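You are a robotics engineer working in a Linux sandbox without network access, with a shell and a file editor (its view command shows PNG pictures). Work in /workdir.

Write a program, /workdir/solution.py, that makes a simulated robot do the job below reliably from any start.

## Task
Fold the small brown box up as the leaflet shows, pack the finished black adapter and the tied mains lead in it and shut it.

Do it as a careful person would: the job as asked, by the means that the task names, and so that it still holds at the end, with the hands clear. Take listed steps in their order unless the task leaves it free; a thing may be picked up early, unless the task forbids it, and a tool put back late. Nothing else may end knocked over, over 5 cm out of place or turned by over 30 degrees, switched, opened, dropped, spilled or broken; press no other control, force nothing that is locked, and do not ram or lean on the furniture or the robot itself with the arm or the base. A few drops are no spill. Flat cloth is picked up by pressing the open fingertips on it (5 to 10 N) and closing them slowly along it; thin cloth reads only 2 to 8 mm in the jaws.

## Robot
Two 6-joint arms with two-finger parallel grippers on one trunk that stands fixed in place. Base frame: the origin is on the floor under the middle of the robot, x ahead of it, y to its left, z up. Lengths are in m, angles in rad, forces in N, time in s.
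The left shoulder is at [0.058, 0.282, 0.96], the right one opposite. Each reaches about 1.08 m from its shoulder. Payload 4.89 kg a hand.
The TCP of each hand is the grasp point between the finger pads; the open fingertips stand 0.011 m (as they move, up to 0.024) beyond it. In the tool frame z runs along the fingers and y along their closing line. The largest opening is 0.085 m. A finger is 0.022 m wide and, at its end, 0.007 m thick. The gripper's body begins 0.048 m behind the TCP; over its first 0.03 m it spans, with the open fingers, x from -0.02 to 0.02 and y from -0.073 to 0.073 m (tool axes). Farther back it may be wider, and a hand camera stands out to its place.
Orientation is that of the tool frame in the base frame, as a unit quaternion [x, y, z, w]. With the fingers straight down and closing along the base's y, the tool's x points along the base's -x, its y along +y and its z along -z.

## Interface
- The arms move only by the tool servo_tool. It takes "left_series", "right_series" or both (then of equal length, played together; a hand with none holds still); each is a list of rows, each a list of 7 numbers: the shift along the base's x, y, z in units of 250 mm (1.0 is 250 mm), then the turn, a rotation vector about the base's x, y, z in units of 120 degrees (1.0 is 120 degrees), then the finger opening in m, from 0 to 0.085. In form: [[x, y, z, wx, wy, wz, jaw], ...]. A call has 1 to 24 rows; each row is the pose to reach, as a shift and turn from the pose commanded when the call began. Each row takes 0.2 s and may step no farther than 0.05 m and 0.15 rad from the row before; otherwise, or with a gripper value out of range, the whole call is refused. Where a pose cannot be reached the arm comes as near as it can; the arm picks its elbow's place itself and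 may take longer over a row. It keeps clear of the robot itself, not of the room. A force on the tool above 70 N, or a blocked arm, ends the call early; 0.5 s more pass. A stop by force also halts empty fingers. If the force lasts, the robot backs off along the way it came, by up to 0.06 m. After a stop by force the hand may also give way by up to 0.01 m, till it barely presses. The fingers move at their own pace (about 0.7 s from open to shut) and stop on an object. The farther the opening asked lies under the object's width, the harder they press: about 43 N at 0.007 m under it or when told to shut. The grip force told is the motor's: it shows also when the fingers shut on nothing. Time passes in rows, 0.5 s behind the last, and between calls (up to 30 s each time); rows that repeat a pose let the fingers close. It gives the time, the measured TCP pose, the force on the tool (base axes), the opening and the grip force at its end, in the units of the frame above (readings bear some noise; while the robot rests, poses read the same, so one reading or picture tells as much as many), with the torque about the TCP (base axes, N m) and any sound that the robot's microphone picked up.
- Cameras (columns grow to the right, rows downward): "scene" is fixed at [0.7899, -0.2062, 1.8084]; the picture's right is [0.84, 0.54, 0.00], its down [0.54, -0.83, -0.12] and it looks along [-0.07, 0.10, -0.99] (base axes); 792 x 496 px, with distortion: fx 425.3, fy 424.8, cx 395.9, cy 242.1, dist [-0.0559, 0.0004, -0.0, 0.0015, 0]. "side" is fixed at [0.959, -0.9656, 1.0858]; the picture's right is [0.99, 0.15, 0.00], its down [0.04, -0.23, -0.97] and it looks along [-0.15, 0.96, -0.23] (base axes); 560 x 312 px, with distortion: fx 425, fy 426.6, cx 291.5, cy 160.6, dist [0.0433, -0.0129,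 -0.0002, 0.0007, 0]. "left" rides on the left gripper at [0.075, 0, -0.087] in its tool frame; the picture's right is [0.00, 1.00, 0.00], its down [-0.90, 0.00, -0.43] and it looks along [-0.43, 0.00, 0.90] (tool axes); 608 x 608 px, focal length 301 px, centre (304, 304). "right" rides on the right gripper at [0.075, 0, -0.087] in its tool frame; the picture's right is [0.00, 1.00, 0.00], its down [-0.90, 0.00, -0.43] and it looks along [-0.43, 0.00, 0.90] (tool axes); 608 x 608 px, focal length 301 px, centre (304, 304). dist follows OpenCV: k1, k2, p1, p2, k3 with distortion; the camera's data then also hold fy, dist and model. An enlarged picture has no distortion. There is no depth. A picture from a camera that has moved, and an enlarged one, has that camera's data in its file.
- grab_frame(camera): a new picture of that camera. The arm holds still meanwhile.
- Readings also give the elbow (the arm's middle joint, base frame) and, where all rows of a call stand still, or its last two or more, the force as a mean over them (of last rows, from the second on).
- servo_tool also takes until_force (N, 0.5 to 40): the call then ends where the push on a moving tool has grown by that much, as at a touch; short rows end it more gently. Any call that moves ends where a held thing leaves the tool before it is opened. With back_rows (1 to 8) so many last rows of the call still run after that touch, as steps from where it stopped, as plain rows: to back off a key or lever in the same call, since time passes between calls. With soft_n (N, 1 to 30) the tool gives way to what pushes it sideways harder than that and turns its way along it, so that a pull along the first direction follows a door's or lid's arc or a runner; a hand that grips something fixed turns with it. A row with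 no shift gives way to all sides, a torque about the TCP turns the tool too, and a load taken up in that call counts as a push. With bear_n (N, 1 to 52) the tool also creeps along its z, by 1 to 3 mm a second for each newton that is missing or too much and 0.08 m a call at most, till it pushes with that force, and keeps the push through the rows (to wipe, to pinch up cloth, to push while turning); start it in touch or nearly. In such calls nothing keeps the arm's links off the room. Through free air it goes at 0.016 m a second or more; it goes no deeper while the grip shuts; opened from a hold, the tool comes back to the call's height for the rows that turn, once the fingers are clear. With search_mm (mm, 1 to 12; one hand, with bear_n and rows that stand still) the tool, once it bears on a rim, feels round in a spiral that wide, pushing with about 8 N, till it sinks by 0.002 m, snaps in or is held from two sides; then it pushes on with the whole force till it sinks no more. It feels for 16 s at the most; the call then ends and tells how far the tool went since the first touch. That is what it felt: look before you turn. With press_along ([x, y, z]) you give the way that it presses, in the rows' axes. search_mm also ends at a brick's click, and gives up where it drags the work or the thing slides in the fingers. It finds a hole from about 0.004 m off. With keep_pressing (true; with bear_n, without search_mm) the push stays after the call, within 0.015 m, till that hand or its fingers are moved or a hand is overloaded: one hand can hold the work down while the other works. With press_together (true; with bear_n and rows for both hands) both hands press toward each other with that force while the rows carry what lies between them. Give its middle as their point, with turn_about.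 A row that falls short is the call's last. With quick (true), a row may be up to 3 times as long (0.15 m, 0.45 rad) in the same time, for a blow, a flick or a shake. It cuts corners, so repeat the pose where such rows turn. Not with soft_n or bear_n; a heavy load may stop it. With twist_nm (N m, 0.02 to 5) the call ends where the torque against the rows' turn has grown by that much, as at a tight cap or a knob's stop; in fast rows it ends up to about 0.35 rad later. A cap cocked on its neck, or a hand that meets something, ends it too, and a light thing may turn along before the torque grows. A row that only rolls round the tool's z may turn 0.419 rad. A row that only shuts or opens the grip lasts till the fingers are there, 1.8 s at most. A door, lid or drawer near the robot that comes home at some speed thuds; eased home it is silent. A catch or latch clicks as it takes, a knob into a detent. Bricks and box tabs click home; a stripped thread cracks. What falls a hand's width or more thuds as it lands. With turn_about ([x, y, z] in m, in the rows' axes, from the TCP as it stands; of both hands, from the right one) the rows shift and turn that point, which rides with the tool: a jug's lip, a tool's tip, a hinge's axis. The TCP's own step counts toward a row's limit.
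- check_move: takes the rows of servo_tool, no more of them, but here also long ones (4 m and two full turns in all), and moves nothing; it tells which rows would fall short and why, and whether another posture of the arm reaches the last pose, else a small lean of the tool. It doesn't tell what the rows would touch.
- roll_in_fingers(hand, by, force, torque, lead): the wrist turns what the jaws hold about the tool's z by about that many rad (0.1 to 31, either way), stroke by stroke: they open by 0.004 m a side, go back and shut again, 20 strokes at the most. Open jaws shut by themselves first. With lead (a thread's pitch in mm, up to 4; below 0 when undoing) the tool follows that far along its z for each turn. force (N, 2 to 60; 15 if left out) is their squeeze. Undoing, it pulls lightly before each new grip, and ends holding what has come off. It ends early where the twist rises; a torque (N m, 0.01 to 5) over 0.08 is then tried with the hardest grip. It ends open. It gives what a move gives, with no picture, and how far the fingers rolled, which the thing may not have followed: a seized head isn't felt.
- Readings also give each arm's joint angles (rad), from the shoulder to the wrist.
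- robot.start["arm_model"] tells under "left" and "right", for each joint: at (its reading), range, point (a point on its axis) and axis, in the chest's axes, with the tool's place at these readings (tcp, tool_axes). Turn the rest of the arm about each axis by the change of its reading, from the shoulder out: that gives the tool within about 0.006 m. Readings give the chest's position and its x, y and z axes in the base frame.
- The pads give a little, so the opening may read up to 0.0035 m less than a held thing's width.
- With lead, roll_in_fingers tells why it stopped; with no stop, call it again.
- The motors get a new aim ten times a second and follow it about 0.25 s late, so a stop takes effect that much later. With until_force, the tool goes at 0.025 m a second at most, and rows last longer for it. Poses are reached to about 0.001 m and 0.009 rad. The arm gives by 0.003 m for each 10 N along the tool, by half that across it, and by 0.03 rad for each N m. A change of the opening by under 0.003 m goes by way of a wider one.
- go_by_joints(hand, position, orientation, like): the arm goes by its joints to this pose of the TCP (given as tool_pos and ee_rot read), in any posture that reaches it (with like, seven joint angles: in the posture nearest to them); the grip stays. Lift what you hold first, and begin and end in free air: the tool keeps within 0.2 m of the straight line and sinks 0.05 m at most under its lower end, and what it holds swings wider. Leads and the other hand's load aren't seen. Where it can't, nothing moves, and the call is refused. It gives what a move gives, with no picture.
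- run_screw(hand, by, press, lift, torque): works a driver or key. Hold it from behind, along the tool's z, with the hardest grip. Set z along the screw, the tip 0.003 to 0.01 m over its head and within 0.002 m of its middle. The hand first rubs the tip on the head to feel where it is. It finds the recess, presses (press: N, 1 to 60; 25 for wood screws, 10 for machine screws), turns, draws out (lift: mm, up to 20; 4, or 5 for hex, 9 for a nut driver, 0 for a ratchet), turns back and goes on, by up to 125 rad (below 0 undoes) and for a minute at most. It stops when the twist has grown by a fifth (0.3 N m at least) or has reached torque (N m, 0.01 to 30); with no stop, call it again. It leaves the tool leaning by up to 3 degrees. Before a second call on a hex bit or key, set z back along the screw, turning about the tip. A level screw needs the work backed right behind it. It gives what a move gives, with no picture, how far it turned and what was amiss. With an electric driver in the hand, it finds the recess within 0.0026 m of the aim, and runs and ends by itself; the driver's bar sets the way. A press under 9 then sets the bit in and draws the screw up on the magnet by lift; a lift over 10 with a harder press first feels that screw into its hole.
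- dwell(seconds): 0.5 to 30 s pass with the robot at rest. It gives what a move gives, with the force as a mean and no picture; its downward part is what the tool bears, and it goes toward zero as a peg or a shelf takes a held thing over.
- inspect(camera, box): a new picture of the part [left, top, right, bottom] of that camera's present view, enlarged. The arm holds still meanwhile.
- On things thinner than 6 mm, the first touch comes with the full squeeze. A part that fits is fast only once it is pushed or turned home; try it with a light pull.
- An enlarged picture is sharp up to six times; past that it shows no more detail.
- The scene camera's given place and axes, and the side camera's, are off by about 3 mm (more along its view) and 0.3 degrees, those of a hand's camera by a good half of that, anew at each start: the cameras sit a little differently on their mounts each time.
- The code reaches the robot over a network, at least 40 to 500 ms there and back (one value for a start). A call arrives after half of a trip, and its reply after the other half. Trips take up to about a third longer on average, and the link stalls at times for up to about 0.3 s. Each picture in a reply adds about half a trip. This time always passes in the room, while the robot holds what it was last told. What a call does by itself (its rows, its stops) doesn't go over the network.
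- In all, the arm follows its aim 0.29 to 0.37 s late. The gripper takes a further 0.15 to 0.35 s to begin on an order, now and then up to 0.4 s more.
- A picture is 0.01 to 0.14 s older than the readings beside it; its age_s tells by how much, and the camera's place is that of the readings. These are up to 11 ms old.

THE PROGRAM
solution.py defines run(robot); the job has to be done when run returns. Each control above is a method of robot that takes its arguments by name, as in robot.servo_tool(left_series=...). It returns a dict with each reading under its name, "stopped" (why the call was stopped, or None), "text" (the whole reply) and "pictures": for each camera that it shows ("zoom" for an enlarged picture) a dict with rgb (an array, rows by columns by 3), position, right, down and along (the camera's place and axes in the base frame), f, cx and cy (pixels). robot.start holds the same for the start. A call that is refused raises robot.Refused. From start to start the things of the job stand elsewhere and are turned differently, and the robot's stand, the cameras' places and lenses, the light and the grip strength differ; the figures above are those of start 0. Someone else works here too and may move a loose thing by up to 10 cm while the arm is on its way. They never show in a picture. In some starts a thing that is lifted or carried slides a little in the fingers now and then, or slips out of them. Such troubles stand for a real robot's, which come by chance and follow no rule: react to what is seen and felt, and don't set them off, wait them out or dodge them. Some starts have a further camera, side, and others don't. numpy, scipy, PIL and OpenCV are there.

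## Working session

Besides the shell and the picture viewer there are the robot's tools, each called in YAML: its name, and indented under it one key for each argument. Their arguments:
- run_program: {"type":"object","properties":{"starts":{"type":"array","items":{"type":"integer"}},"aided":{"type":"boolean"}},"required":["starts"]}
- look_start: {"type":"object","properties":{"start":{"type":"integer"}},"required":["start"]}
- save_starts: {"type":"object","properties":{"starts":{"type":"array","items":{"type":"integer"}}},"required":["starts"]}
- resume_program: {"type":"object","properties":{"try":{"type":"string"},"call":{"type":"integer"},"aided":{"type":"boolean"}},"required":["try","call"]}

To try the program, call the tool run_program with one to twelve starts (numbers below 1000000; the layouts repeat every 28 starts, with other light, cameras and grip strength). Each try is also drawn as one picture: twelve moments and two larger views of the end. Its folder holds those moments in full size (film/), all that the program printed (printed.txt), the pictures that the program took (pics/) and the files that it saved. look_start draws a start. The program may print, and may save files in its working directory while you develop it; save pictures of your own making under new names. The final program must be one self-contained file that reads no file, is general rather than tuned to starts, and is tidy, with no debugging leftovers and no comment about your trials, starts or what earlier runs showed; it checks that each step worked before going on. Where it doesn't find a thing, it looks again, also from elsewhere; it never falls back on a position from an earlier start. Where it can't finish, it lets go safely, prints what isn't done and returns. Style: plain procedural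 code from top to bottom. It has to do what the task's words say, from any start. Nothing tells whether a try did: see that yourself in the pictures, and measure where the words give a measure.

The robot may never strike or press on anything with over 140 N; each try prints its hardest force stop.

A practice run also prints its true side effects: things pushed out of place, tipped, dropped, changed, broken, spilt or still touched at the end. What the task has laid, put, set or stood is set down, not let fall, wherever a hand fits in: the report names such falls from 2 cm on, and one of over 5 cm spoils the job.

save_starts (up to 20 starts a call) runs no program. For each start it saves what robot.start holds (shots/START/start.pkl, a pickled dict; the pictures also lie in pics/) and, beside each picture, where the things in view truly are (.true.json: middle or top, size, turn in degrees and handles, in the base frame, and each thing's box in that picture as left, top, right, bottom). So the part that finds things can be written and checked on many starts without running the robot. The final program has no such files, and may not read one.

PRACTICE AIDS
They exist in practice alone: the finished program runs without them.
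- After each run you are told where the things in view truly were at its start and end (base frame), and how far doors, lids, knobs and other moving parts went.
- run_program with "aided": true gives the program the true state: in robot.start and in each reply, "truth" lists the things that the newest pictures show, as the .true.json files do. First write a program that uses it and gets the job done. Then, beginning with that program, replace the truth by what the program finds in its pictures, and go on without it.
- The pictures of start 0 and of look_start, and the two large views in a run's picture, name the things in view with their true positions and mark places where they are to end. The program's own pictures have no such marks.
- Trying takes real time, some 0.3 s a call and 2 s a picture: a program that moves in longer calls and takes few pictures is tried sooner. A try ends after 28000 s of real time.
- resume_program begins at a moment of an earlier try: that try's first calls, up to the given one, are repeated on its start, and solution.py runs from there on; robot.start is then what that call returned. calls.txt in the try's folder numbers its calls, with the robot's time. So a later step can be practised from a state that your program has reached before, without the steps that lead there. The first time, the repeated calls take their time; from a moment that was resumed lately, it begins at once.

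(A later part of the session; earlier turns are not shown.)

```bash
cd /workdir && cat parts/60_folding.py parts/70_carrying.py
```

```text
# ---------------------------------------------------------------- folding
# A "way" to do a step names the working hand, the poses that need room (the first is where it
# begins), and the pose in which the other hand holds the box down. Creases spring back to about
# six tenths of the angle at which they were held, so each is folded well beyond its place.

FRONT, BACK = -1, 1
SETTING_TIME = 10


def way_to(end, poses, hold, **details):
    """A way in which the hand at that end of the box works."""
    return SimpleNamespace(hand=job.hand_at[end], poses=poses, hold=hold, **details)


def hold_pose(box, end, y, lean=40, camera=None):
    """Closed fingertips on the box's middle line, the wrist leaning to the hand's own end."""
    return hand_pose(box, (0, y, CARD + 4), job.near if camera is None else camera, lean, 90 * end)


def hold_in_tray(box):
    """Closed fingertips on the box's floor, or on the adapter once that lies there."""
    if "adapter" in job.packed:
        return raised(hold_pose(box, FRONT, -16, 20, camera=-90), THINGS["adapter"].height)
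    return hold_pose(box, FRONT, 0, 20, camera=-90)


def take_places(way):
    """Bring the working hand over its start, and hold the box down with the other."""
    holder = OTHER[way.hand]
    travel({way.hand: way.poses[0], holder: way.hold})
    if abs(lower_until_touch(holder, way.hold, 5, 8)) > 4:
        raise Setback("the holding hand did not come down on flat card")
    move(holder, raised(job.aim[holder], -7), step=4)


def edge_pose(hinge, camera, angle, radius, lean=0.0, rise=0.0, overhang=0.0):
    """Closed fingers whose inner side is on an arc about a hinge, at their tips or so far short of them.

    The camera is at 0 (outward) or 180."""
    out, high = polar(radius, angle)
    frame, jaw = hand_pose(hinge, (out, 0, high + rise), camera, lean, corner=polar(-HALF_FINGER, camera))
    return frame @ shift(z=overhang), jaw


def reach_of(panel):
    _, hinge, outline = PANELS[panel]
    return carry(np.linalg.inv(hinge), lifted(outline, 0))[:, 0].max()


def scoop_poses(hinge, camera, reach, lean):
    return [edge_pose(hinge, camera, 0, reach + 8), edge_pose(hinge, camera, 0, reach + 8, rise=90),
            edge_pose(hinge, camera, 28, reach, lean)]


def scoop(hand, hinge, camera, reach, first_lift, lean):
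    """Get the fingertips under a flat panel: lift it by its edge, let it settle ajar, and slip in below.

    Where the fingers lean far, the panels that it hangs on ride up with it."""
    arc = partial(edge_pose, hinge, camera)
    move(hand, *[arc(0, reach + 8, -2, height) for height in (12, 6, 3)], rest=2)
    take_aim(hand)
    radius = reach - 2
    move(hand, *[arc(0, reach + 6, -2, -0.3)] * 2, arc(0, radius, -2, -0.6), step=3)
    for _ in range(4):
        outward, _, upward = force_on(hand) @ hinge[:3, :3]
        push = outward - 0.7 * max(upward, 0)
        if push > 4:
            break
        radius -= min(2, (6 - push) / 2.5)
        move(hand, arc(0, radius, -2, -0.6))
    move(hand, *[arc(angle, radius, max(angle - 36, -2), -0.8)
                 for angle in (2, 6, *range(12, first_lift, 8), first_lift)])
    move(hand, arc(0, reach + 2, 0, 26), arc(0, reach + 4, 0, 12), arc(0, reach + 3, 0, 1), rest=1)
    low = np.degrees(7.3 / radius)
    move(hand, *[arc(angle, radius + 1.5, lean * share, overhang=6.5)
                 for angle, share in ((low, 0), (low, 0), (low + 1, 0), (13, 0.2), (18, 0.5), (25, 0.8), (32, 1), (40, 1))],
         arc(46, reach - 10, lean), arc(55, reach - 14, lean))


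def ways_to_fold(panel, box):
    if panel.endswith("side"):
        stances = [(end, end * along, -45 * end, 40) for along in (10, 40) for end in (FRONT, BACK)]
    elif panel.endswith("wing"):
        stances = [(BACK, 0, 150, 30), (FRONT, 0, 226, 35)]
    else:
        stances = [(BACK, 0, 150, 30)]
    for (end, along, held_at, lean), camera in product(stances, (180, 0)):
        hinge = box @ shift(y=along) @ PANELS[panel][1]
        poses = scoop_poses(hinge, camera, reach_of(panel), 10) + [edge_pose(hinge, camera, 160, 40)]
        yield way_to(end, poses, hold_pose(box, -end, held_at, lean), hinge=hinge, camera=camera)


def fold_up(panel, farthest, way):
    """Raise a flat panel, and keep it bent over till its crease has set."""
    arc, radius = partial(edge_pose, way.hinge, way.camera), reach_of(panel) - 14
    take_places(way)
    scoop(way.hand, way.hinge, way.camera, reach_of(panel), first_lift=34, lean=10)
    move(way.hand, arc(65, radius, 8), arc(75, radius, 5), arc(85, radius, 2),
         *[arc(angle, radius, 0, 1.2) for angle in (*range(100, farthest, 12), farthest)])
    wait(SETTING_TIME)
    move(way.hand, *[arc(angle, radius) for angle in range(farthest - 15, 55, -18)], arc(55, radius, 0, 55))


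def fork_pose(box, side, end, camera, angle, jaw=2.5, lean=3.0, outward=0.0):
    """The fingers astride an ear that is turned in by an angle; side and end are +1 or -1."""
    ear = box @ shift(side * (86 + outward), end * 60, CARD / 2) @ turn("y", side * lean) @ turn("z", side * end * angle)
    return hand_pose(ear, (0, end * 38, 30), camera, jaw=jaw)


def ways_to_turn_ear(side, end, box):
    for (worker, held_at), camera in product(((end, -45 * end), (-end, 165 * end)), (90, 270)):
        fork = partial(fork_pose, box, side, end, camera)
        poses = [fork(0, 60, outward=12), raised(fork(0, 60, outward=12), 60), *map(fork, range(15, 151, 15))]
        yield way_to(worker, poses, hold_pose(box, -worker, held_at), fork=fork)


def turn_ear(way):
    """Take an ear loosely between the fingers, and keep it bent inward till its crease has set."""
    hand, fork = way.hand, way.fork
    take_places(way)
    if lower_until_touch(hand, way.poses[0], 6, 0) > 5:
        raise Setback("a finger came down on the ear")
    move(hand, fork(0, 40, outward=8), fork(0, 20, outward=4), fork(0), rest=1)
    move(hand, *[fork(angle) for angle in np.linspace(0, 150, 22)[1:]])
    wait(SETTING_TIME)
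    move(hand, *[fork(angle) for angle in np.linspace(150, 96, 10)[1:]], fork(96, lean=-2), rest=1)
    move(hand, fork(96, 24, lean=-2), rest=2)
    move(hand, raised(job.aim[hand], 60))


def front_pose(box, angle, radius):
    """Closed fingers behind the front wall, on an arc about its foot."""
    return edge_pose(box @ PANELS["front wall"][1] @ shift(0.8), 0, angle, radius, 40)


def ways_to_raise_front_wall(box):
    poses = scoop_poses(box @ PANELS["inner wall"][1], 0, reach_of("inner wall"), 32)
    yield way_to(FRONT, poses + [front_pose(box, 94, 80), front_pose(box, 20, 130)], hold_pose(box, BACK, 45))


def raise_front_wall(way):
    arc = partial(front_pose, job.box)
    take_places(way)
    scoop(way.hand, job.box @ PANELS["inner wall"][1], 0, reach_of("inner wall"), first_lift=46, lean=32)
    move(way.hand, *[arc(angle, 96) for angle in range(30, 65, 8)], arc(70, 88), arc(78, 82), arc(86, 80), arc(94, 80))
    wait(5)
    move(way.hand, arc(70, 80), arc(45, 84), arc(20, 130))


def roll_pose(box, camera, y, z, lean, jaw):
    """Open fingers that lean to the front, with the lower pad's tip at y and z."""
    return hand_pose(box, (0, y, z), camera, lean, -90, jaw, corner=(0, polar(jaw / 2, camera)[0]))


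def clamp_pose(box, camera, z, lean, jaw=4.5):
    """The fingers astride the doubled front wall; as they lean along it, the palm comes down on its top."""
    return hand_pose(box, (*np.add(polar(lean / 2, camera), (0, -60.2)), z), camera, lean, camera + 180, jaw)


def ways_to_roll_front_wall(box):
    for camera in (job.near + 180, job.near):
        roll, clamp = partial(roll_pose, box, camera), partial(clamp_pose, box, camera)
        poses = [roll(-180, 36, 60, 30), roll(-120, 36, 60, 30), roll(-63, 48, 60, 30), roll(-63, 45, 30, 30),
                 roll(-63, 9, 0, 27), clamp(12, 22), clamp(14, 45), clamp(80, 45)]
        yield way_to(FRONT, poses, hold_pose(box, BACK, 45), roll=roll, clamp=clamp)


def roll_front_wall(way):
    """Roll the front wall's inner half over the ears, and press its tabs into the floor."""
    hand, roll, clamp = way.hand, way.roll, way.clamp
    job.clicked = False
    take_places(way)
    move(hand, way.poses[0])
    move(hand, roll(-120, 36, 60, 30), roll(-85, 44, 60, 30), roll(-63, 48, 60, 30), step=15)
    move(hand, *[roll(-63, z, lean, jaw) for z, lean, jaw in
                 ((47, 40, 30), (44, 25, 34), (38, 12, 38), (28, 0, 38), (22, 0, 34), (15, 0, 30), (9, 0, 26))],
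         step=4, rest=1)
    move(hand, *[roll(-63 + (spread - jaw) / 2, 9.5, 0, jaw) for jaw, spread
                 in ((18, 22), (12, 19), (6, 15), (0, 11), (0, 7), (0, 6))], rest=3)
    move(hand, *[clamp(10, 0)] * 3, clamp(11, 15), clamp(13, 30), clamp(17, 45), rest=2)
    move(hand, clamp(4, 45), step=2, rest=3)
    move(hand, *[clamp(17, 45)] * 2, *[clamp(17, 45, 22)] * 3, clamp(80, 45, 22))
    if not job.clicked:
        raise Setback("the tabs did not click into the floor")


def lid_pose(box, angle, radius, lean=40.0):
    """Closed fingers behind the back wall and the lid, on an arc about the back wall's foot."""
    return edge_pose(box @ PANELS["back wall"][1] @ shift(0.8), 0, angle, radius, lean)


def ways_to_raise_back_wall(box):
    poses = scoop_poses(box @ PANELS["flap"][1], 0, reach_of("flap"), 32)
    poses += [lid_pose(box, 12, 195, 35), lid_pose(box, 100, 197, 30), lid_pose(box, 28, 240)]
    yield way_to(BACK, poses, hold_in_tray(box))


def raise_back_wall(way):
    """Lift the lid's far end on a circle, so that the back wall comes up against the ears."""
    arc = partial(lid_pose, job.box)
    take_places(way)
    scoop(way.hand, job.box @ PANELS["flap"][1], 0, reach_of("flap"), first_lift=46, lean=32)
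    move(way.hand, arc(12, 194, 35), arc(20, 195), arc(28, 196), arc(36, 197), arc(45, 197),
         *[arc(angle, 197, 30) for angle in (55, 65, 75, 85, 92, 98, 104)])
    move(way.hand, *[arc(angle, 197) for angle in (90, 75, 60, 45, 35, 28)], arc(28, 240))


def ways_to_lay_lid_back(box):
    for camera in (job.near, job.near + 180):
        poses = [hand_pose(box @ shift(y=62.2) @ turn("x", angle) @ shift(y=90) @ turn("x", -angle),
                           (0, 0, 1), camera, 10, 90) for angle in (60, 45, 30, 20, 10, 5, 0)]
        yield way_to(BACK, poses, hold_in_tray(box))


def lay_lid_back(way):
    """Lay the lid on the bench again, where its wings and its flap can be creased."""
    take_places(way)
    move(way.hand, *way.poses, step=12)
    wait(SETTING_TIME)
    move(way.hand, *way.poses[::-2])


def flap_pose(box, camera, angle, jaw, up_the_flap=25):
    """The fingers astride the raised flap, with the back wall and the lid lifted by an angle."""
    out, high = polar(up_the_flap, 73)
    return hand_pose(box @ shift(0, 62.2, CARD / 2) @ turn("x", angle), (0, 173.2 + out, high), camera, 17, 90, jaw)


def closing_pose(box, angle):
    """Closed fingers on the outside of the lid, which is bent over the upright back wall by an angle."""
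    return hand_pose(box, carry(shift(0, 62.2, 56.75) @ turn("x", angle), (0, 0.75, 76)), 90, 35, 90,
                     corner=(-HALF_FINGER, 0))


def lifting_poses(box):
    """From behind the half-raised lid to under it, and on till the back wall stands upright."""
    under = [(10, 220, 20), (3.5, 190, 26), (4, 165, 26)]
    upward = [(angle, 156) for angle in (8, 15, 25, 35, 45, 55)] + [(65, 150), (75, 142), (83, 136)]
    return [lid_pose(box, *place) for place in under + upward] + [closing_pose(box, 0)]


def ways_to_stand_lid_up(box):
    for camera in (job.near, job.near + 180):
        flap = partial(flap_pose, box, camera)
        poses = [flap(3, 40, 70), flap(3, 40), flap(50, 25), lid_pose(box, 33, 272, 20), *lifting_poses(box)[::3]]
        yield way_to(BACK, poses, hold_in_tray(box), flap=flap)


def stand_lid_up(way):
    """Lift the lid by its flap till the fingers fit under it, and then push it upright."""
    hand, flap = way.hand, way.flap
    take_places(way)
    move(hand, flap(3, 40, 70), flap(3, 40), step=20)
    move(hand, flap(3, 2.5), rest=3)
    move(hand, *[flap(angle, 2.5) for angle in range(8, 51, 7)], rest=8)
    move(hand, flap(50, 25), rest=4)
    move(hand, lid_pose(job.box, 33, 272, 20), *lifting_poses(job.box))
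    move(hand, *lifting_poses(job.box)[::-1])


def guide_pose(box, y, z):
    """Closed fingers ahead of the front wall, with their upper tip edge at y and z."""
    return hand_pose(box, (0, y, z), -90, 35, -90, corner=(-HALF_FINGER, 0))


def ways_to_shut(box):
    yield way_to(BACK, [*lifting_poses(box)[::3], closing_pose(box, 70)], guide_pose(box, -52, 75))


def tuck_flap_in(closer, guider, tilt):
    """Hold the lid at a tilt, push its flap back over the front wall, and lower it; tells whether it went in."""
    lid, guide = partial(closing_pose, job.box), partial(guide_pose, job.box)
    move(closer, lid(tilt))
    move(guider, guide(-90, 58), guide(-95, 85), guide(-84, 104), guide(-68, 98), guide(-57, 88), guide(-49, 81))
    follow({closer: [lid(angle) for angle in np.linspace(tilt, 70, 7)[1:]],
            guider: [guide(-49, 80), guide(-49, 78), guide(-50, 76.5), guide(-51.5, 75), guide(-52.5, 74),
                     guide(-54, 74), guide(-70, 74), guide(-110, 90)]})
    return force_on(closer)[2] < 7


def shut_lid(way):
    """Bend the lid over, the other hand keeping the box from sliding and then steering the flap."""
    closer, guider = way.hand, OTHER[way.hand]
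    lid, guide = partial(closing_pose, job.box), partial(guide_pose, job.box)
    travel({closer: way.poses[0], guider: guide(-80, 45)})
    follow({closer: way.poses[:1], guider: [guide(-80, 45), guide(-64, 45)]}, step=25)
    move(closer, *lifting_poses(job.box), *[lid(angle) for angle in range(6, 47, 8)])
    for tilt in (58, 56, 54):
        if tuck_flap_in(closer, guider, tilt):
            break
    else:
        raise Setback("the flap did not go in behind the front wall")
    move(closer, lid(76), lid(83), step=4)
    wait(3)
    move(closer, raised(lid(83), 12), raised(lid(83), 50))
    wait(SETTING_TIME)


# ---------------------------------------------------------------- carrying the adapter and the lead

def ways_to_carry(name, places):
    """The ways to take a thing from where it lies to one of some places."""
    if name not in job.things:
        return
    for place, hand, camera in product(places, hands_by_nearness(job.things[name]), (0, 180)):
        grip, put = grip_pose(name, job.things[name], camera), grip_pose(name, place, camera)
        yield SimpleNamespace(hand=hand, poses=[hover_pose(grip), with_jaw(grip, grip[1] + 25), put, hover_pose(put)],
                              hold=None, grip=grip, put=put)


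def rake_nearer(name, distance):
    """Reach over a thing with leaning fingers, and draw it toward the shoulder."""
    frame = job.things[name]
    hand = hands_by_nearness(frame)[0]
    line = shift(*frame[:3, 3]) @ turn("z", heading(job.shoulder[hand] - frame[:3, 3]))
    along, across = np.abs(polar(1, within(line, frame)[2]))
    behind = -1 / max(along / THINGS[name].ends[1], 2 * across / THINGS[name].width)
    rakes = ([hand_pose(line, (x, 0, 17), camera, lean, jaw=25) for x in (behind - gap, behind + distance)]
             for gap in (50, 35, 20) for lean in (25, 35, 45, 55) for camera in (165, 195))
    start, end = choose(SimpleNamespace(hand=hand, poses=poses, hold=None) for poses in rakes).poses
    travel({hand: start, OTHER[hand]: resting_pose(OTHER[hand], [start, end])})
    move(hand, raised(end, lower_until_touch(hand, start, 4, 0) + 1), step=12)
    move(hand, (shift(*-20 * line[:3, 0]) @ job.aim[hand][0], 25))


def draw_within_reach(name):
    """See to it that an upright hand can reach a thing."""
    for _ in range(3):
        if name not in job.things:
            raise Setback(f"the {name} was not found")
        room = max(map(room_of, ways_to_carry(name, [job.things[name]])))
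        if room > 5 or is_on_box(job.things[name]):
            return
        rake_nearer(name, 10 - room)
        survey()
    raise Setback(f"the {name} could not be drawn within reach")


def pick_up(name, places):
    """Grip a thing so that it can be put at one of some places; gives the way chosen."""
    for _ in range(4):
        way = choose(ways_to_carry(name, places))
        hand, hover = way.hand, way.poses[0]
        travel({hand: hover, OTHER[hand]: resting_pose(OTHER[hand], way.poses)})
        if not look_closely(name, hand, job.things.pop(name)):
            raise Setback(f"the {name} is no longer where it was")
        way = choose(ways_to_carry(name, places))
        if (way.hand == hand and np.linalg.norm((way.grip[0] - hover[0])[:2, 3]) < 20
                and np.linalg.norm(turn_between(way.grip[0], hover[0])) < 20):
            break
    else:
        raise Setback(f"the {name} keeps changing its place")
    grip = way.poses[1]
    on_box = is_on_box(job.things[name])
    move(hand, with_jaw(hover_pose(grip), grip[1]), raised(grip, 85 if on_box else 60))
    height = lower_until_touch(hand, grip, 6, 0)
    if height > 6 and not on_box:
        raise Setback(f"the fingers met something on their way down to the {name}")
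    move(hand, with_jaw(raised(grip, height + 4 if height > 6 else 0), 0), rest=4)
    least, most = THINGS[name].felt_widths
    if not least < measured_pose(hand)[1] < most:
        raise Setback(f"the fingers did not close on the {name}")
    job.load = name
    return way


def set_down(hand, put):
    """Carry the load over a pose, lower it till it stands, and open; tells whether it got down there.

    It may have slid down in the fingers, and then stands that much sooner."""
    travel({hand: with_jaw(put, 0)})
    thing = THINGS[job.load]
    if lower_until_touch(hand, with_jaw(put, 0), 4, 4) > thing.height - thing.grip_height:
        return False
    job.load = None
    set_jaw(hand, put[1] + 7)
    move(hand, (job.aim[hand][0] @ shift(z=-75), job.aim[hand][1]), step=20)
    return True


def lay_flat(name, hand):
    """Take a thing that is held on its side to a free place, and tilt it there till it tips over."""
    around, width = box_shape(job.box) + (0, 0, 0, 70), measured_pose(hand)[1]
    puts = (with_jaw(grip_pose(name, place @ shift(z=22) @ turn("x", 48), camera), width)
            for place in parking_places(name, around, around) for camera in (0, 180))
    set_down(hand, choose(SimpleNamespace(hand=hand, poses=[put, raised(put, 90)], hold=None) for put in puts).poses[0])


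def take_to(name, places):
    """Move a thing to one of some places; if it meets something there, put it back."""
    way = pick_up(name, places)
    if measured_pose(way.hand)[1] < THINGS[name].width - 9:
        lay_flat(name, way.hand)
        raise Setback(f"the {name} lay on its side")
    if not set_down(way.hand, way.put):
        set_down(way.hand, way.grip)
        raise Setback(f"the {name} met something on its way down")
    job.things[name] = way.put[0] @ np.linalg.inv(way.grip[0]) @ job.things[name]


def places_in_box(name, box):
    """The adapter goes in the middle and is then slid forward; the lead is leant in behind it."""
    lane = shift(0, 4, CARD) if name == "adapter" else shift(0, 37, CARD + 2) @ turn("x", -14)
    return [box @ lane @ turn("z", yaw) @ shift(-sum(THINGS[name].ends) / 2) for yaw in (0, 180)]


def ways_to_pack(name, box):
    """The nearer hand needs room only at the box, since it can draw the thing within its reach."""
    for way in ways_to_carry(name, places_in_box(name, box)):
        if way.hand == hands_by_nearness(job.things[name])[0]:
            del way.poses[:2]
        yield way


def middle_in_box(name):
    """Where a thing's middle is in the box frame, and how far it is turned from lengthwise."""
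    x, y, yaw = within(job.box, job.things[name] @ shift(sum(THINGS[name].ends) / 2))
    return x, y, wrap(yaw, 180)


def lies_in_lane(name):
    """Whether a thing's middle is in its lane, with its ends clear of where the wings come down."""
    (x, y, _), (foremost, hindmost) = middle_in_box(name), THINGS[name].lane
    return abs(x) < 19 and foremost < y < hindmost


def slide_adapter():
    """Put two fingertips on the adapter, and tell whether it lies flat.

    If so, slide it into its lane; if not, to the box's middle, where the fingers fit round it."""
    x, y, _ = middle_in_box("adapter")
    start = placed(*within(job.box, job.things["adapter"]))

    def press(camera, depth=None, z=25):
        offset = shift() if depth is None else shift(-x, depth - y)
        return hand_pose(job.box @ offset @ start, (0, 0, z), camera, jaw=40)

    way = choose(SimpleNamespace(hand=hand, poses=[press(camera), press(camera, 0, 110)], hold=None, camera=camera)
                 for hand, camera in product((job.hand_at[FRONT], job.hand_at[BACK]), (90, 270)))
    travel({way.hand: way.poses[0], OTHER[way.hand]: resting_pose(OTHER[way.hand], way.poses)})
    top = 25 + lower_until_touch(way.hand, way.poses[0], 4, 0)
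    if top < 29:
        raise Setback("the fingers did not come down on the adapter")
    flat = top < THINGS["adapter"].height + 7
    depth = np.mean(THINGS["adapter"].lane) if flat else 0
    move(way.hand, press(way.camera, z=top - 3), press(way.camera, depth, top - 3), step=3, rest=1)
    move(way.hand, press(way.camera, depth, 110))
    return flat


def put_in_box(name):
    take_to(name, places_in_box(name, job.box))
    survey(["back wall"], things=())


def is_seen_in_box(name):
    """Whether a close look shows a thing lying lengthwise in the box."""
    frame = job.things[name]
    return (is_over_floor(frame) and hover_and_look(name, frame)
            and is_over_floor(job.things[name]) and abs(middle_in_box(name)[2]) < 14)


def pack_adapter(_way):
    if not (is_seen_in_box("adapter") and slide_adapter()):
        put_in_box("adapter")
        if not (is_seen_in_box("adapter") and slide_adapter()):
            raise Setback("the adapter does not lie flat in the box")
    if is_seen_in_box("adapter") and lies_in_lane("adapter"):
        job.packed.add("adapter")


def pack_lead(_way):
    if not (is_seen_in_box("lead") and lies_in_lane("lead")):
        put_in_box("lead")
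    if is_seen_in_box("lead") and lies_in_lane("lead"):
        job.packed.add("lead")
```

```bash
cd /workdir && cat parts/80_planning.py; cat dev.py; cat drop.py; cat b.sh sm.sh ex.py ed.py
```

```text
# ---------------------------------------------------------------- making room for a step

ENOUGH_ROOM, AMPLE_ROOM = 3.0, 25.0


def room_of(way):
    """The least room that both arms have in a way; fingers that work on the bench must be over it."""
    rooms = [room_for(way.hand, way.poses, way.hold)]
    if way.hold:
        rooms.append(room_for(OTHER[way.hand], [way.hold, raised(way.hold, 85)]))
        (start, _, _), (held, _, _) = carry(np.linalg.inv(job.bench), [tip_of(way.poses[0]), tip_of(way.hold)])
        rooms += [start + 8, held - 40]
    return min(rooms)


def choose(ways, wanted=0.0):
    way, room = first_with_room(ways, room_of, max(wanted, AMPLE_ROOM))
    if room < -5:
        raise Setback("the arms have no room for it")
    return way


def has_room(step, box, spare=0.0):
    return any(room_of(way) >= step.room + spare for way in step.ways(box))


def pinch_pose(box, side, camera, jaw):
    """The fingers astride the middle of a raised side wall."""
    wall = box @ PANELS[side][1] @ turn("y", 90 - job.angles[side])
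    return hand_pose(wall, (0, 0, 32), camera, jaw=jaw)


def slide_path(goal):
    """The box's frames on its way to a goal, drawn back from the leaflet where it would swing too near."""
    middle = shift(y=BLANK_MIDDLE)
    wanted = min(room_at_back(box_shape(job.box)), 10)
    path = []
    for share in np.linspace(0, 1, 9):
        box = between(job.box @ middle, goal @ middle, share) @ np.linalg.inv(middle)
        path.append(shift(*job.leaflet[:3, 0] * min(room_at_back(box_shape(box)) - wanted, 0)) @ box)
    return path


def ways_to_slide(path):
    sides = [side for side in ("left side", "right side") if job.angles.get(side, 0) > 70]
    for side, hand, camera in product(sides, HANDS, (90, 270)):
        yield SimpleNamespace(hand=hand, poses=[pinch_pose(box, side, camera, 0) for box in path], hold=None)


def can_slide(path):
    return any(room_of(way) > ENOUGH_ROOM for way in ways_to_slide(path[::4]))


def swept_by(path):
    return np.vstack([box_shape(box) for box in path])


def best_place(steps):
    """The place on the bench at which the most of the coming steps can be done, or None."""
    spots = sorted(product((160, 170, 185, 200, 220), range(-150, 181, 30), range(-36, 37, 12)),
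                   key=lambda spot: np.linalg.norm(np.subtract(spot, (170, 0, 0)) * (2, 1, 4)))
    best, most = None, 0
    for spare, (x, y, yaw) in product((9, 3), spots):
        if most == len(steps) or (best is not None and spare < 9):
            break
        box = job.bench @ placed(x, y, yaw + job.near + 180) @ shift(y=-BLANK_MIDDLE)
        if room_at_back(box_shape(box)) < 15 or not has_room(steps[most], box, spare):
            continue
        count = next((number for number, step in enumerate(steps) if not has_room(step, box, spare)), len(steps))
        if count > most and can_slide(slide_path(box)):
            best, most = box, count
    return best


def slide_box(path):
    """Pinch a side wall and slide the box along a path."""
    way = choose(ways_to_slide(path))
    hand, start = way.hand, with_jaw(way.poses[0], 26)
    travel({hand: start, OTHER[hand]: resting_pose(OTHER[hand], way.poses)})
    if lower_until_touch(hand, start, 5, 0) > 5:
        raise Setback("a finger came down on the side wall")
    set_jaw(hand, 0)
    move(hand, *way.poses, step=15)
    set_jaw(hand, 26)
    move(hand, raised(job.aim[hand], 60))
    job.box = path[-1]


def space_for(steps, box):
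    """What the box and the hands take up near the bench during some steps, as spheres."""
    spheres = [box_shape(box), lifted(carry(box, [(0, 0, 0), (0, 177, 0)]), 40)]
    for step in steps:
        way = first_with_room(step.ways(box), room_of, AMPLE_ROOM)[0]
        if way.hold:
            spheres += [arm_shape(way.hand, pose)[0] for pose in way.poses] + [arm_shape(OTHER[way.hand], way.hold)[0]]
    spheres = np.vstack(spheres)
    return spheres[spheres[:, 2] - spheres[:, 3] < job.bench[2, 3] + 80]


def parking_places(name, needed, needed_later):
    """Free places for a thing on the bench: those that stay free first, and then the nearest."""
    others = [thing_shape(other, frame) for other, frame in job.things.items() if other != name]
    taken, places = np.vstack([needed, *others]), []
    for x, y, yaw in product(range(60, 361, 25), range(-400, 401, 25), range(0, 360, 45)):
        place = job.bench @ placed(x, y, yaw)
        shape = thing_shape(name, place)
        depths, asides, _ = carry(np.linalg.inv(job.bench), shape[:, :3]).T
        if min(gap_between(shape, taken), room_at_back(shape) - 10, depths.min() - 15,
               BENCH_LENGTH / 2 - 10 - abs(asides).max()) > 25:
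            *offset, twist = within(job.things[name], place)
            cramped = max(25 - gap_between(shape, needed_later), 0)
            places.append((30 * cramped + np.hypot(*offset) + abs(twist), place))
    return [place for _, place in sorted(places, key=lambda pair: pair[0])]


def clear_space(needed, needed_later):
    """Put the loose things aside that lie in a space; tells whether any did."""
    in_the_way = [name for name, frame in job.things.items()
                  if name not in job.packed and gap_between(thing_shape(name, frame), needed) < 10]
    for name in in_the_way:
        take_to(name, parking_places(name, needed, needed_later))
    return bool(in_the_way)


def is_hemmed_in(name, box):
    """Whether a hand would meet the box on its way down to a thing."""
    spheres = [arm_shape(way.hand, raised(way.poses[1], height))[0]
               for way in ways_to_carry(name, [box]) for height in (0, 30, 60)]
    return gap_between(np.vstack(spheres), box_shape(box)) < -5


def part_from_box(step):
    """Slide the box away from the thing that a step packs; if that doesn't part them, put the thing aside."""
    name = step.packs
    outside = np.vstack([thing_shape(other, frame) for other, frame in job.things.items() if not is_on_box(frame)])
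    least_gap = min(gap_between(box_shape(job.box), outside) - 3, 10)
    for x, y in sorted(product((0, -30, 30), range(-150, 151, 30)), key=np.linalg.norm):
        path = slide_path(job.box @ shift(x, y))
        if (not is_hemmed_in(name, path[-2]) and gap_between(swept_by(path), outside) > least_gap
                and has_room(step, path[-1]) and can_slide(path)):
            slide_box(path)
            survey(["back wall"])
            break
    if name in job.things and is_hemmed_in(name, job.box):
        around = box_shape(job.box) + (0, 0, 0, 50)
        take_to(name, parking_places(name, around, around))
        survey(["back wall"])


def make_room(steps):
    """Move the box if the arms can't do the next step where it is, and clear the space for that step."""
    name = steps[0].packs
    if name and name not in job.things and lid_is_raised():
        job.things[name] = job.box @ shift(y=190)  # the one place that no camera sees is under the lid
        part_from_box(steps[0])
    if name:
        draw_within_reach(name)
        if not is_on_box(job.things[name]) and is_hemmed_in(name, job.box):
            part_from_box(steps[0])
    if not has_room(steps[0], job.box) and any(ways_to_slide([job.box])):
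        goal = best_place(steps)
        if goal is not None:
            if clear_space(swept_by(slide_path(goal)), space_for(steps, goal)):
                survey()
            slide_box(slide_path(goal))
            survey()
    if steps[0].folds and clear_space(space_for(steps[:1], job.box), space_for(steps, job.box)):
        survey()
    if steps[0].action is shut_lid and not lid_is_raised():
        stand_lid_up(choose(ways_to_stand_lid_up(job.box)))
        survey(["back wall"])


# ---------------------------------------------------------------- the job

TRIES = 4


def new_step(title, ways, action, folds=None, packs=None):
    """A step; folds gives for some panels the angle expected afterward, and the least and most allowed."""
    return SimpleNamespace(title=title, ways=ways, action=action, folds=folds or {}, packs=packs, room=ENOUGH_ROOM)


def list_steps():
    steps = [new_step(f"fold up the {side} side", partial(ways_to_fold, f"{side} side"),
                      partial(fold_up, f"{side} side", 163),
                      {f"{side} side": (96, 84, 115), f"{side} front ear": (-30, -70, 30),
                       f"{side} back ear": (-30, -70, 30)}) for side in HANDS]
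    steps += [new_step(f"turn in the {side} {name} ear", partial(ways_to_turn_ear, -LEFTWARD[side], end), turn_ear,
                       {f"{side} side": (92, 80, 115), f"{side} {name} ear": (90, 70, 120)})
              for name, end in (("front", FRONT), ("back", BACK)) for side in HANDS]
    steps += [new_step("raise the front wall", ways_to_raise_front_wall, raise_front_wall,
                       {"front wall": (49, 35, 75), "inner wall": (5, -20, 50)}),
              new_step("roll the front wall over the ears", ways_to_roll_front_wall, roll_front_wall,
                       {"front wall": (90, 80, 100), "wall top": (90, 0, 180), "inner wall": (90, 0, 180)}),
              new_step("raise the back wall", ways_to_raise_back_wall, raise_back_wall,
                       {"back wall": (33, 15, 70), "lid": (5, -20, 40), "flap": (15, -20, 70)}),
              new_step("lay the lid back", ways_to_lay_lid_back, lay_lid_back,
                       {"back wall": (3, -10, 12), "lid": (2, -15, 20)})]
    steps += [new_step(f"fold up the {panel}", partial(ways_to_fold, panel), partial(fold_up, panel, farthest),
                       {panel: (rest, rest - 10, rest + 20)})
              for panel, farthest, rest in (("left wing", 155, 93), ("right wing", 155, 93), ("flap", 125, 73))]
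    steps += [new_step("stand the lid up", ways_to_stand_lid_up, stand_lid_up, {"back wall": (35, 18, 70)})]
    steps += [new_step(f"pack the {name}", partial(ways_to_pack, name), pack, packs=name)
              for name, pack in (("adapter", pack_adapter), ("lead", pack_lead))]
    steps += [new_step("shut the lid", ways_to_shut, shut_lid,
                       {"back wall": (90, 80, 100), "lid": (92, 84, 105), "flap": (95, 0, 180)})]
    return steps


def carry_out(steps):
    """Do the first of the steps that are left, look whether it worked, and try again if it didn't."""
    step = steps[0]
    for _ in range(TRIES):
        way = None
        try:
            make_room(steps)
            way = choose(step.ways(job.box), step.room)
            step.action(way)
        except Setback as trouble:
            print(f"Trouble as I tried to {step.title}: {trouble}")
            if way and isinstance(trouble, ShortOfAim):
                step.room = max(step.room, room_of(way) + 5)
            let_go()
            if step.packs:
                with suppress(Setback):  # a thing that lies on the lid can tip the box out of its known shape
                    survey(["back wall"])
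            else:
                survey(step.folds)
            continue
        job.angles.update({panel: expected for panel, (expected, _, _) in step.folds.items()})
        survey(step.folds)
        folds_hold = all(least <= job.angles[panel] <= most for panel, (_, least, most) in step.folds.items())
        if folds_hold and (step.packs is None or step.packs in job.packed):
            return
    raise Setback(f"could not {step.title}")


def begin(robot):
    """Learn where the robot, the bench and the work are."""
    start = robot.start
    job.robot, job.reading, job.clicked, job.load = robot, start, False, None
    job.angles, job.things, job.packed, job.bench = {}, {}, set(), shift(z=USUAL_BENCH_HEIGHT)
    job.mount_error = {camera: np.eye(4) for camera in ("scene", *HANDS)}
    job.shoulder = {hand: np.add(start["arm_model"][hand]["point"][0], start["chest position"]) * 1000
                    for hand in HANDS}
    job.aim = {hand: measured_pose(hand) for hand in HANDS}
    find_workplace()
    lid_at_left = abs(within(job.bench, job.box)[2]) < 90
    job.hand_at = dict(zip((BACK, FRONT), HANDS if lid_at_left else HANDS[::-1]))
    job.near = 180 if lid_at_left else 0  # the heading toward the robot in the box frame
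    feel_bench_height()
    calibrate_hand_cameras()
    survey()



import pickle,traceback,builtins,time
np.set_printoptions(precision=1,suppress=True,linewidth=200)
def log(*a):
    with open('log.txt','a') as f: f.write(' '.join(('%.2f'%x if isinstance(x,float) else str(x)) for x in a)+'\n')
def print(*a): log('P',*a)
AB={'left side':'LS','right side':'RS','left front ear':'LF','right front ear':'RF','left back ear':'LB','right back ear':'RB','front wall':'FW','wall top':'WT','inner wall':'IW','back wall':'BW','lid':'LID','left lid wing':'LW','right lid wing':'RW','lid flap':'FL'}
TR={}; OA={}
def upd(r):
    for t in r.get('truth',[]): TR[t['name'].replace('small brown box ','')]=t
def dangs():
    o=[]
    for n,a in AB.items():
        if n in TR and abs(TR[n]['now']-OA.get(a,0))>=1: OA[a]=TR[n]['now']; o.append('%s=%.0f'%(a,OA[a]))
    return ' '.join(o)
class Spy:
    def __init__(s,r): s.r=r; s.start=r.start; s.Refused=r.Refused; s.n=0; upd(r.start)
    def __getattr__(s,k):
        def f(**kw):
            r=getattr(s.r,k)(**kw); s.n+=1; upd(r)
            st=[x for x in traceback.extract_stack()[:-1] if x.name not in('follow','move','<lambda>','look','wait','<listcomp>','carry_out','run')][-2:]
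            where='>'.join(x.name for x in st)
            if k in('grab_frame','inspect'):
                pickle.dump(dict(pic={c:{a:b for a,b in p.items()} for c,p in r['pictures'].items()},job={a:b for a,b in job.__dict__.items() if a!='robot'},truth=dict(TR),where=where),open('p%03d.pkl'%s.n,'wb'))
                log('   .',s.n,where,'pic',kw['camera'],dangs())
            elif k!='check_move':
                ex=' | '.join(l for l in r['text'].split('\n') if not l.startswith(('t:','left_','right_','chest','left joints','right joints','stops so')))[:170]
                o=''
                if 'as much as was asked' in ex and 'heard' not in r['text'] and 'leant' not in r['text']: ex=''; o='TOUCH'
                for h in HANDS:
                    if h+'_series' in kw and hasattr(job,'box'):
                        old=job.reading; job.reading=r; I=np.linalg.inv(job.box)
                        o+=' %s %s F%s j%.1f'%(h[0],carry(I,tip_of(measured_pose(h))),I[:3,:3]@force_on(h),measured_pose(h)[1]); job.reading=old
                log('   !' if ex else '   .',s.n,'%.0f'%r['t'],where,re.sub(r' +',' ',o),dangs(),ex)
            return r
        return f
def true_thing(T,n):
    t=T['finished black adapter' if n=='adapter' else 'tied mains lead']
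    return placed(t['centre'][0]*1000,t['centre'][1]*1000,t['yaw']+90*(n=='adapter'),740)@shift(10.7 if n=='adapter' else 8)
def true_box(T):
    M={'lid':(0,176.7),'lid flap':(0,259.2),'inner wall':(0,-150.2),'front wall':(0,-90),'back wall':(0,90.3)}
    A=[(0,0)];B=[T['small brown box']['centre'][:2]]
    for n,p in {'left side':(-86,0),'right side':(86,0),'back wall':(0,62.2),'front wall':(0,-62.2)}.items():
        if n in T: A.append(p);B.append(T[n]['pivot'][:2])
    for n,p in M.items():
        if n in T and T[n]['centre'][2]<0.743 and abs(T[n]['now'])<2: A.append(p);B.append(T[n]['centre'][:2])
    za=np.array(A)@[1,1j];zb=np.array(B)@[1000,1000j]
    a=np.angle(((zb-zb.mean())*np.conj(za-za.mean())).sum()); o=zb.mean()-za.mean()*np.exp(1j*a)
    return placed(o.real,o.imag,np.degrees(a),740)

def short(p): return AB.get(p.replace('wing','lid wing').replace('flap','lid flap'),p)
_lb=locate_box
def locate_box(views,panels=()):
    ok=_lb(views,panels)
    if 'small brown box' in TR:
        e=np.array(within(true_box(TR),job.box)); true={a:TR[n]['now'] for n,a in AB.items() if n in TR}
        log('S','' if ok else 'NOTSEEN','%.2f'%fit_box(views,job.box,job.angles)[0],re.sub(' +',' ',str(e)),*['%s=%.0f(%.0f)'%(short(p),true.get(short(p),-999),job.angles.get(p,0)) for p in list(PANELS)[1:] if p in panels or abs(true.get(short(p),0)-job.angles.get(p,0))>9])
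    else: log('S','' if ok else 'NOTSEEN',*['%s(%.0f)'%(short(p),job.angles.get(p,0)) for p in panels])
    return ok
def wrapped(n,tag):
    g=globals()[n]
    def f(*a):
        r=g(*a)
        try: log(*tag(r,*a))
        except Exception as e: log('logerr',e)
        return r
    globals()[n]=f
def terr(n): return np.array(within(true_thing(TR,n),job.things[n])).round() if TR and n in job.things else ''
wrapped('look_closely',lambda r,n,*a:('C',n,r,terr(n)))
wrapped('slide_box',lambda r,p:('B slid to',np.array(within(job.bench,job.box@shift(y=52))).round()))
wrapped('take_to',lambda r,n,p:('T',n,np.array(within(job.box,job.things[n])).round()))
wrapped('carry_out',lambda r,s:('D %.0f'%job.reading['t'],s[0].title))
_run=run
def run(robot):
    try: _run(Spy(robot))
    except Exception: log('TB',' | '.join(l.strip() for l in traceback.format_exc().split('\n')[-9:] if not l.strip().startswith(('~','^')))[::-1][:600][::-1])
RESUME=None
def resume(blob,k):
    import base64
    global begin,list_steps
    _ls=list_steps
    def begin(robot):
        job.__dict__.update(pickle.loads(base64.b64decode(blob))); job.robot=robot; job.reading={**job.reading,**{a:b for a,b in robot.start.items() if a.startswith(('left_','right_'))}}
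        log('RESUMED',[np.round(miss_of(h),1) for h in HANDS],dangs())
    def list_steps():
        s=_ls(); i=[x.title for x in s].index(k); nop=lambda:SimpleNamespace(title='nop',ways=s[0].ways)
        return [nop(),nop()]+s[i:] if i>=2 else s
    _co=globals()['carry_out']
    globals()['carry_out']=lambda s: None if s[0].title=='nop' else _co(s)
wrapped('lies_in_lane',lambda r,n:('B lane',r,np.array(middle_in_box(n)).round()))
_sd=set_down; DROPPED=set(); TRIES=5; SEED=1
def set_down(hand,put):
    name=job.load
    if name in DROPPED or not is_over_floor(put[0]): return _sd(hand,put)
    DROPPED.add(name); rng=np.random.default_rng(int(abs(job.leaflet[0,3])*1000)+len(name)+SEED)
    y=rng.uniform(-110,-15) if within(job.box,job.aim[hand][0])[1]<0 else rng.uniform(-10,230); x=rng.uniform(-0.35,0.35)*abs(y); yaw=rng.uniform(-0.2,0.2)*abs(y)
    fr=job.box@shift(x,y)@np.linalg.inv(job.box)@put[0]@turn('z',yaw)
    travel({hand:(fr,0),OTHER[hand]:resting_pose(OTHER[hand],[raised((fr,0),100)])}); log('DROP',name,carry(np.linalg.inv(job.box),tip_of(job.aim[hand])).round(),round(yaw))
    job.load=None; set_jaw(hand,85); move(hand,raised(job.aim[hand],30)); set_jaw(hand,0)
    raise Setback('DROPPED '+where_is(name))
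def where_is(name):
    t=TR['finished black adapter' if name=='adapter' else 'tied mains lead']
    return re.sub(r'\.| (?= )','',str(carry(np.linalg.inv(job.box),np.array(t['centre'])*1000).round()))+' yaw %d tilt %s BW %s'%(wrap(t['yaw']+90*(name=='adapter')-heading(job.box[:,0])),t.get('tilt'),OA.get('BW'))
#!/bin/bash
# dev build: parts 1-8 + given run + spy
cat parts/[1-8]*.py ${1:--} dev.py > solution.py; python3 -m py_compile solution.py
#!/bin/bash
# summary of runs NNN
date +%T
for d in /workdir/runs/$1*; do echo "== $(basename $d)"; python3 - $d/log.txt ${2:-170} <<'P'
import sys,re
W=int(sys.argv[2]); o=''
for l in open(sys.argv[1]).read().split('\n'):
    if l.startswith('   .') or not l or ('left the tool' in l and re.search('turn_ear|roll_front|stand_lid',l)): continue
    if l.startswith('S'):
        m=re.match(r'S (NOTSEEN)? ([\d.]+) \[(.*?)\](.*)',l)
        if m:
            e=max(abs(float(x)) for x in m[3].split()); fs=re.findall(r'(\w+)=(-?\d+)\((-?\d+)\)',m[4])
            t=(' NOTSEEN' if m[1] else '')+(' a%s'%m[2] if float(m[2])<0.85 else '')+(' e%.1f'%e if e>1.2 and o else '')
            t+=''.join(' %s=%s(%s)'%f if abs(int(f[1])-int(f[2]))>7 and f[0] not in("WT","IW") else ' %s%s'%f[:2] if k==0 and f[0] not in("WT","IW") else '' for k,f in enumerate(fs)); o+=t or '.'
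        else: o+=' '+' '.join(l.split()[1:2])
    elif l.startswith('D '): o+=';'
    elif l.startswith('   !') and 'click' in l: o+=' <%s>'%l.split('heard: ')[1]
    elif l.startswith('C'): o+=' C'+l[2]+('-' if 'False' in l else '+')+re.sub(r'\.| (?= )|(?<=\[) +','',l[l.find('['):] if '[' in l else '')
    elif l[0] in 'TB' and l[1]==' ': o+=' '+re.sub(r'\.| (?= )|(?<=\[) +','',l)
    elif l.startswith(('  File','    ','Traceback')): pass
    else: o+='\n'+(l if l.startswith('TB') else l[:W])+'\n'
print(o.replace('\n\n','\n').rstrip())
P
done
# ex.py run:n ... : solution = parts + dev + the job states of those pictures
import sys,pickle,base64,os
B=[]
for a in sys.argv[1:]:
    d,n=a.split(':')
    j=pickle.load(open(f'runs/{d}/p{int(n):03d}.pkl','rb'))['job']; j['reading']={a:b for a,b in j['reading'].items() if a not in('pictures','truth')}
    B.append((j['reading']['t'],base64.b64encode(pickle.dumps(j)),['pack the adapter','pack the lead','shut the lid'][len(j['packed'])]))
os.system('./b.sh parts/90_run.py')
open('solution.py','a').write(f'BL={B!r}\n_r2=run\ndef run(robot):\n    resume(*min(BL,key=lambda b:abs(b[0]-robot.start["t"]))[1:]); _r2(robot)\n')
os.system('python3 -m py_compile solution.py'); print([b[::2] for b in B])
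def sub(f,*pairs):
    import glob
    f=glob.glob('parts/'+f+'*')[0]; s=open(f).read()
    for a,b in pairs:
        if isinstance(a,tuple):
            i=s.index(a[0]); j=s.index(a[1],i+1) if a[1] else len(s); s=s[:i]+b+s[j:]
        else:
            assert a in s,a
            s=s.replace(a,b)
    open(f,'w').write(s)
```

```bash
cd /workdir && head -58 runs/046_start14/log.txt | cut -c1-220; ls runs/046_start14 runs/046_start14/film
```

```text
RESUMED [np.float64(0.5), np.float64(0.4)] RS=91 LF=90 RF=90 RB=89 FW=90 WT=89 IW=90 LW=92 RW=76 FL=73
   . 1 757 pick_up>travel  l [112.6 351.2 119.5] F[ 0.1 -0.2 0.4] j85.0 r [ 74.8 -165. 330.1] F[-0.4 0.1 -0.1] j85.0 LB=89 
   . 2 f>look_closely pic left 
C lead False 
P Trouble as I tried to pack the lead: the lead is no longer where it was
   . 3 759 let_go>set_jaw  l [112.6 351.1 119.7] F[0.1 0.2 0.8] j85.0  
   . 5 761 let_go>draw_back  l [113.2 351. 188.8] F[-0.7 -0.6 -0.1] j85.0  
   . 6 764 look_from>travel  l [ 48.3 274.4 330.3] F[ 0.2 0.3 -0.4] j85.0 r [ 75.1 -164.7 329.8] F[1.1 1. 0.4] j85.0  
   . 7 survey>look_from pic left 
   . 8 survey>look_from pic right 
S  0.92 [-0.5 0.4 -0.3] BW=-0(2) LS=-999(90)
   . 9 770 hover_and_look>travel  l [ 55.2 130.7 119.7] F[ 0.1 -0.3 -0.7] j85.0 r [ 75.3 -164.7 329.8] F[-0.6 -0.1 -0.3] j85.0 LS=90 
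   . 10 f>look_closely pic left 
C lead True [2. 1. 1.]
   . 11 778 pick_up>travel  l [ 54.6 134.5 120. ] F[-0.2 -0.2 0.8] j85.0 r [ 75.4 -164.8 329.8] F[-1.5 -0.7 -0.1] j85.0  
   . 12 f>look_closely pic left 
C lead True [-2. -0.  1.]
   . 13 782 take_to>pick_up  l [ 51.3 137.8 94.4] F[-0.3 0.5 -0.4] j47.3  
   . 14 788 pick_up>lower_until_touch  l [ 51.4 138.1 9.7] F[-0.6 0.5 0.7] j47.3 RW=74 
   . 15 790 take_to>pick_up  l [ 51.4 138. 7.5] F[ 0.3 -0.3 -0.2] j28.0  
   . 16 796 set_down>travel  l [ 27.9 84.7 104.8] F[ 0.2 0.5 -0.4] j28.0 BW=2 
   . 17 800 set_down>travel  l [ 6.6 38.8 105.2] F[-0.2 -0. -0.9] j28.0  
   . 18 806 set_down>lower_until_touch TOUCH l [ 7.3 38.3 12.8] F[-0.5 -0.3 -0.9] j28.0 BW=3 
   . 19 808 set_down>set_jaw  l [ 7.4 38.4 13.2] F[ 0.3 -0.8 1.2] j30.6  
   . 20 810 take_to>set_down  l [ 6.7 57.5 86. ] F[-0.5 -0.4 -0.7] j30.6 LB=76 RB=82 
T lead [ 7. 37.  0.]
   . 21 816 look_from>travel  l [ 46.1 266.3 320.2] F[ 0.4 0.6 -0.2] j85.0 r [ 75.5 -164.7 329.8] F[-0.5 0.3 0.3] j85.0 RB=91 
   . 22 817 look_from>travel  l [ 47.6 274.9 330.6] F[-0.2 -0.2 0. ] j85.0 r [ 75.4 -164.8 329.7] F[ 0.9 -0.3 0.4] j85.0  
   . 23 survey>look_from pic left 
   . 24 survey>look_from pic right 
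S  0.93 [-0.3 0.5 -0.1] BW=4(1) LB=76(89)
   . 25 824 hover_and_look>travel  l [ 48. 274.6 329.9] F[-0.2 -0.3 -0.1] j85.0 r [ 6.8 41.2 122.8] F[ 0.3 -0.6 0.2] j85.0 LB=72 BW=0 
   . 26 825 hover_and_look>travel  l [ 48. 274.7 329.9] F[-0.2 0.9 0.1] j85.0 r [ 6.7 41.2 123. ] F[-0.5 0.2 -1.8] j85.0  
   . 27 f>look_closely pic right 
C lead True [-2. -1. -1.]
   . 28 831 look_from>travel  l [ 47.8 274.5 330. ] F[-0.4 -0.1 -0.4] j85.0 r [ 75.8 -165. 330.2] F[0.1 0.1 0.4] j85.0  
   . 29 832 look_from>travel  l [ 47.9 274.5 329.9] F[-0.1 0.2 0.3] j85.0 r [ 75.9 -165.1 330.1] F[-0.2 0.5 0.1] j85.0  
   . 30 survey>look_from pic left 
   . 31 survey>look_from pic right 
S  0.92 [-0.4 0.4 -0.2] LB=72(89)
   . 32 840 pick_up>travel  l [ 13.6 69.1 120.2] F[ 0.2 0.7 -0.2] j85.0 r [ 75.3 -164.8 330. ] F[ 0.3 0.3 -0.9] j85.0  
   . 33 f>look_closely pic left 
C lead True [-3. -0. -1.]
   . 34 844 take_to>pick_up  l [13.9 70.2 94.1] F[-0. 0.3 0. ] j47.0  
   . 35 849 pick_up>lower_until_touch  l [14.1 69.9 8.7] F[ 0.4 -0.3 0.3] j47.0  
   . 36 856 take_to>pick_up  l [14.3 69.7 6.5] F[ 1.1 -0.5 0.3] j27.5 RB=89 
   . 37 858 set_down>travel  l [ 8.1 38.9 104.3] F[ 0. -0.3 -3.4] j26.7 RS=89 RB=119 BW=2 
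   . 38 863 set_down>lower_until_touch TOUCH l [ 8.1 38.5 22.1] F[ 0.3 -0.5 -1.1] j26.7 LS=89 RS=91 BW=10 
   . 39 865 set_down>set_jaw  l [ 7.2 38.7 23. ] F[ 0.1 0.2 -2. ] j30.2 LB=73 RB=118 BW=8 LID=-1 
   . 40 866 take_to>set_down  l [ 7.1 56.2 96. ] F[ 0.1 0.2 -1.8] j29.7 RS=89 
T lead [ 7. 37. -0.]
   . 41 872 look_from>travel  l [ 44.9 265.9 321.8] F[ 0.1 -0.1 -0.2] j85.0 r [ 75.3 -164.8 330. ] F[ 0.6 -0.1 0.4] j85.0 RB=92 BW=1 
   . 42 873 look_from>travel  l [ 47. 275.3 331.2] F[-0.3 -0.4 0.3] j85.0 r [ 75.3 -164.9 330. ] F[-0.6 0.2 -0.2] j85.0  
   . 43 survey>look_from pic left 
   . 44 survey>look_from pic right 
S  0.96 [-4. -0.1 -0.1] BW=1(2) LB=73(89)
   . 45 882 hover_and_look>travel  l [-31.6 255.1 330.2] F[-0.8 -0.3 -0.2] j85.0 r [ 3.2 21.8 123. ] F[-0.6 -0.1 -0.6] j85.0  
   . 46 882 hover_and_look>travel  l [-31.6 255.1 330.2] F[-0.7 0. -0.2] j85.0 r [ 3.4 21.8 123.1] F[0.6 0. 0.6] j85.0  
runs/046_start14:
calls.txt
film
film.png
log.txt
p002.pkl
p007.pkl
p008.pkl
p010.pkl
p012.pkl
p023.pkl
p024.pkl
p027.pkl
p030.pkl
p031.pkl
p033.pkl
p043.pkl
p044.pkl
p047.pkl
p050.pkl
p051.pkl
p053.pkl
p062.pkl
p063.pkl
p065.pkl
p067.pkl
p068.pkl
p077.pkl
p078.pkl
p087.pkl
p088.pkl
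p097.pkl
p098.pkl
p107.pkl
p108.pkl
pics
printed.txt
solution.py

runs/046_start14/film:
00_0s.png
01_37s.png
02_65s.png
03_107s.png
04_167s.png
05_211s.png
06_318s.png
07_398s.png
08_556s.png
09_770s.png
10_863s.png
11_998s.png
```

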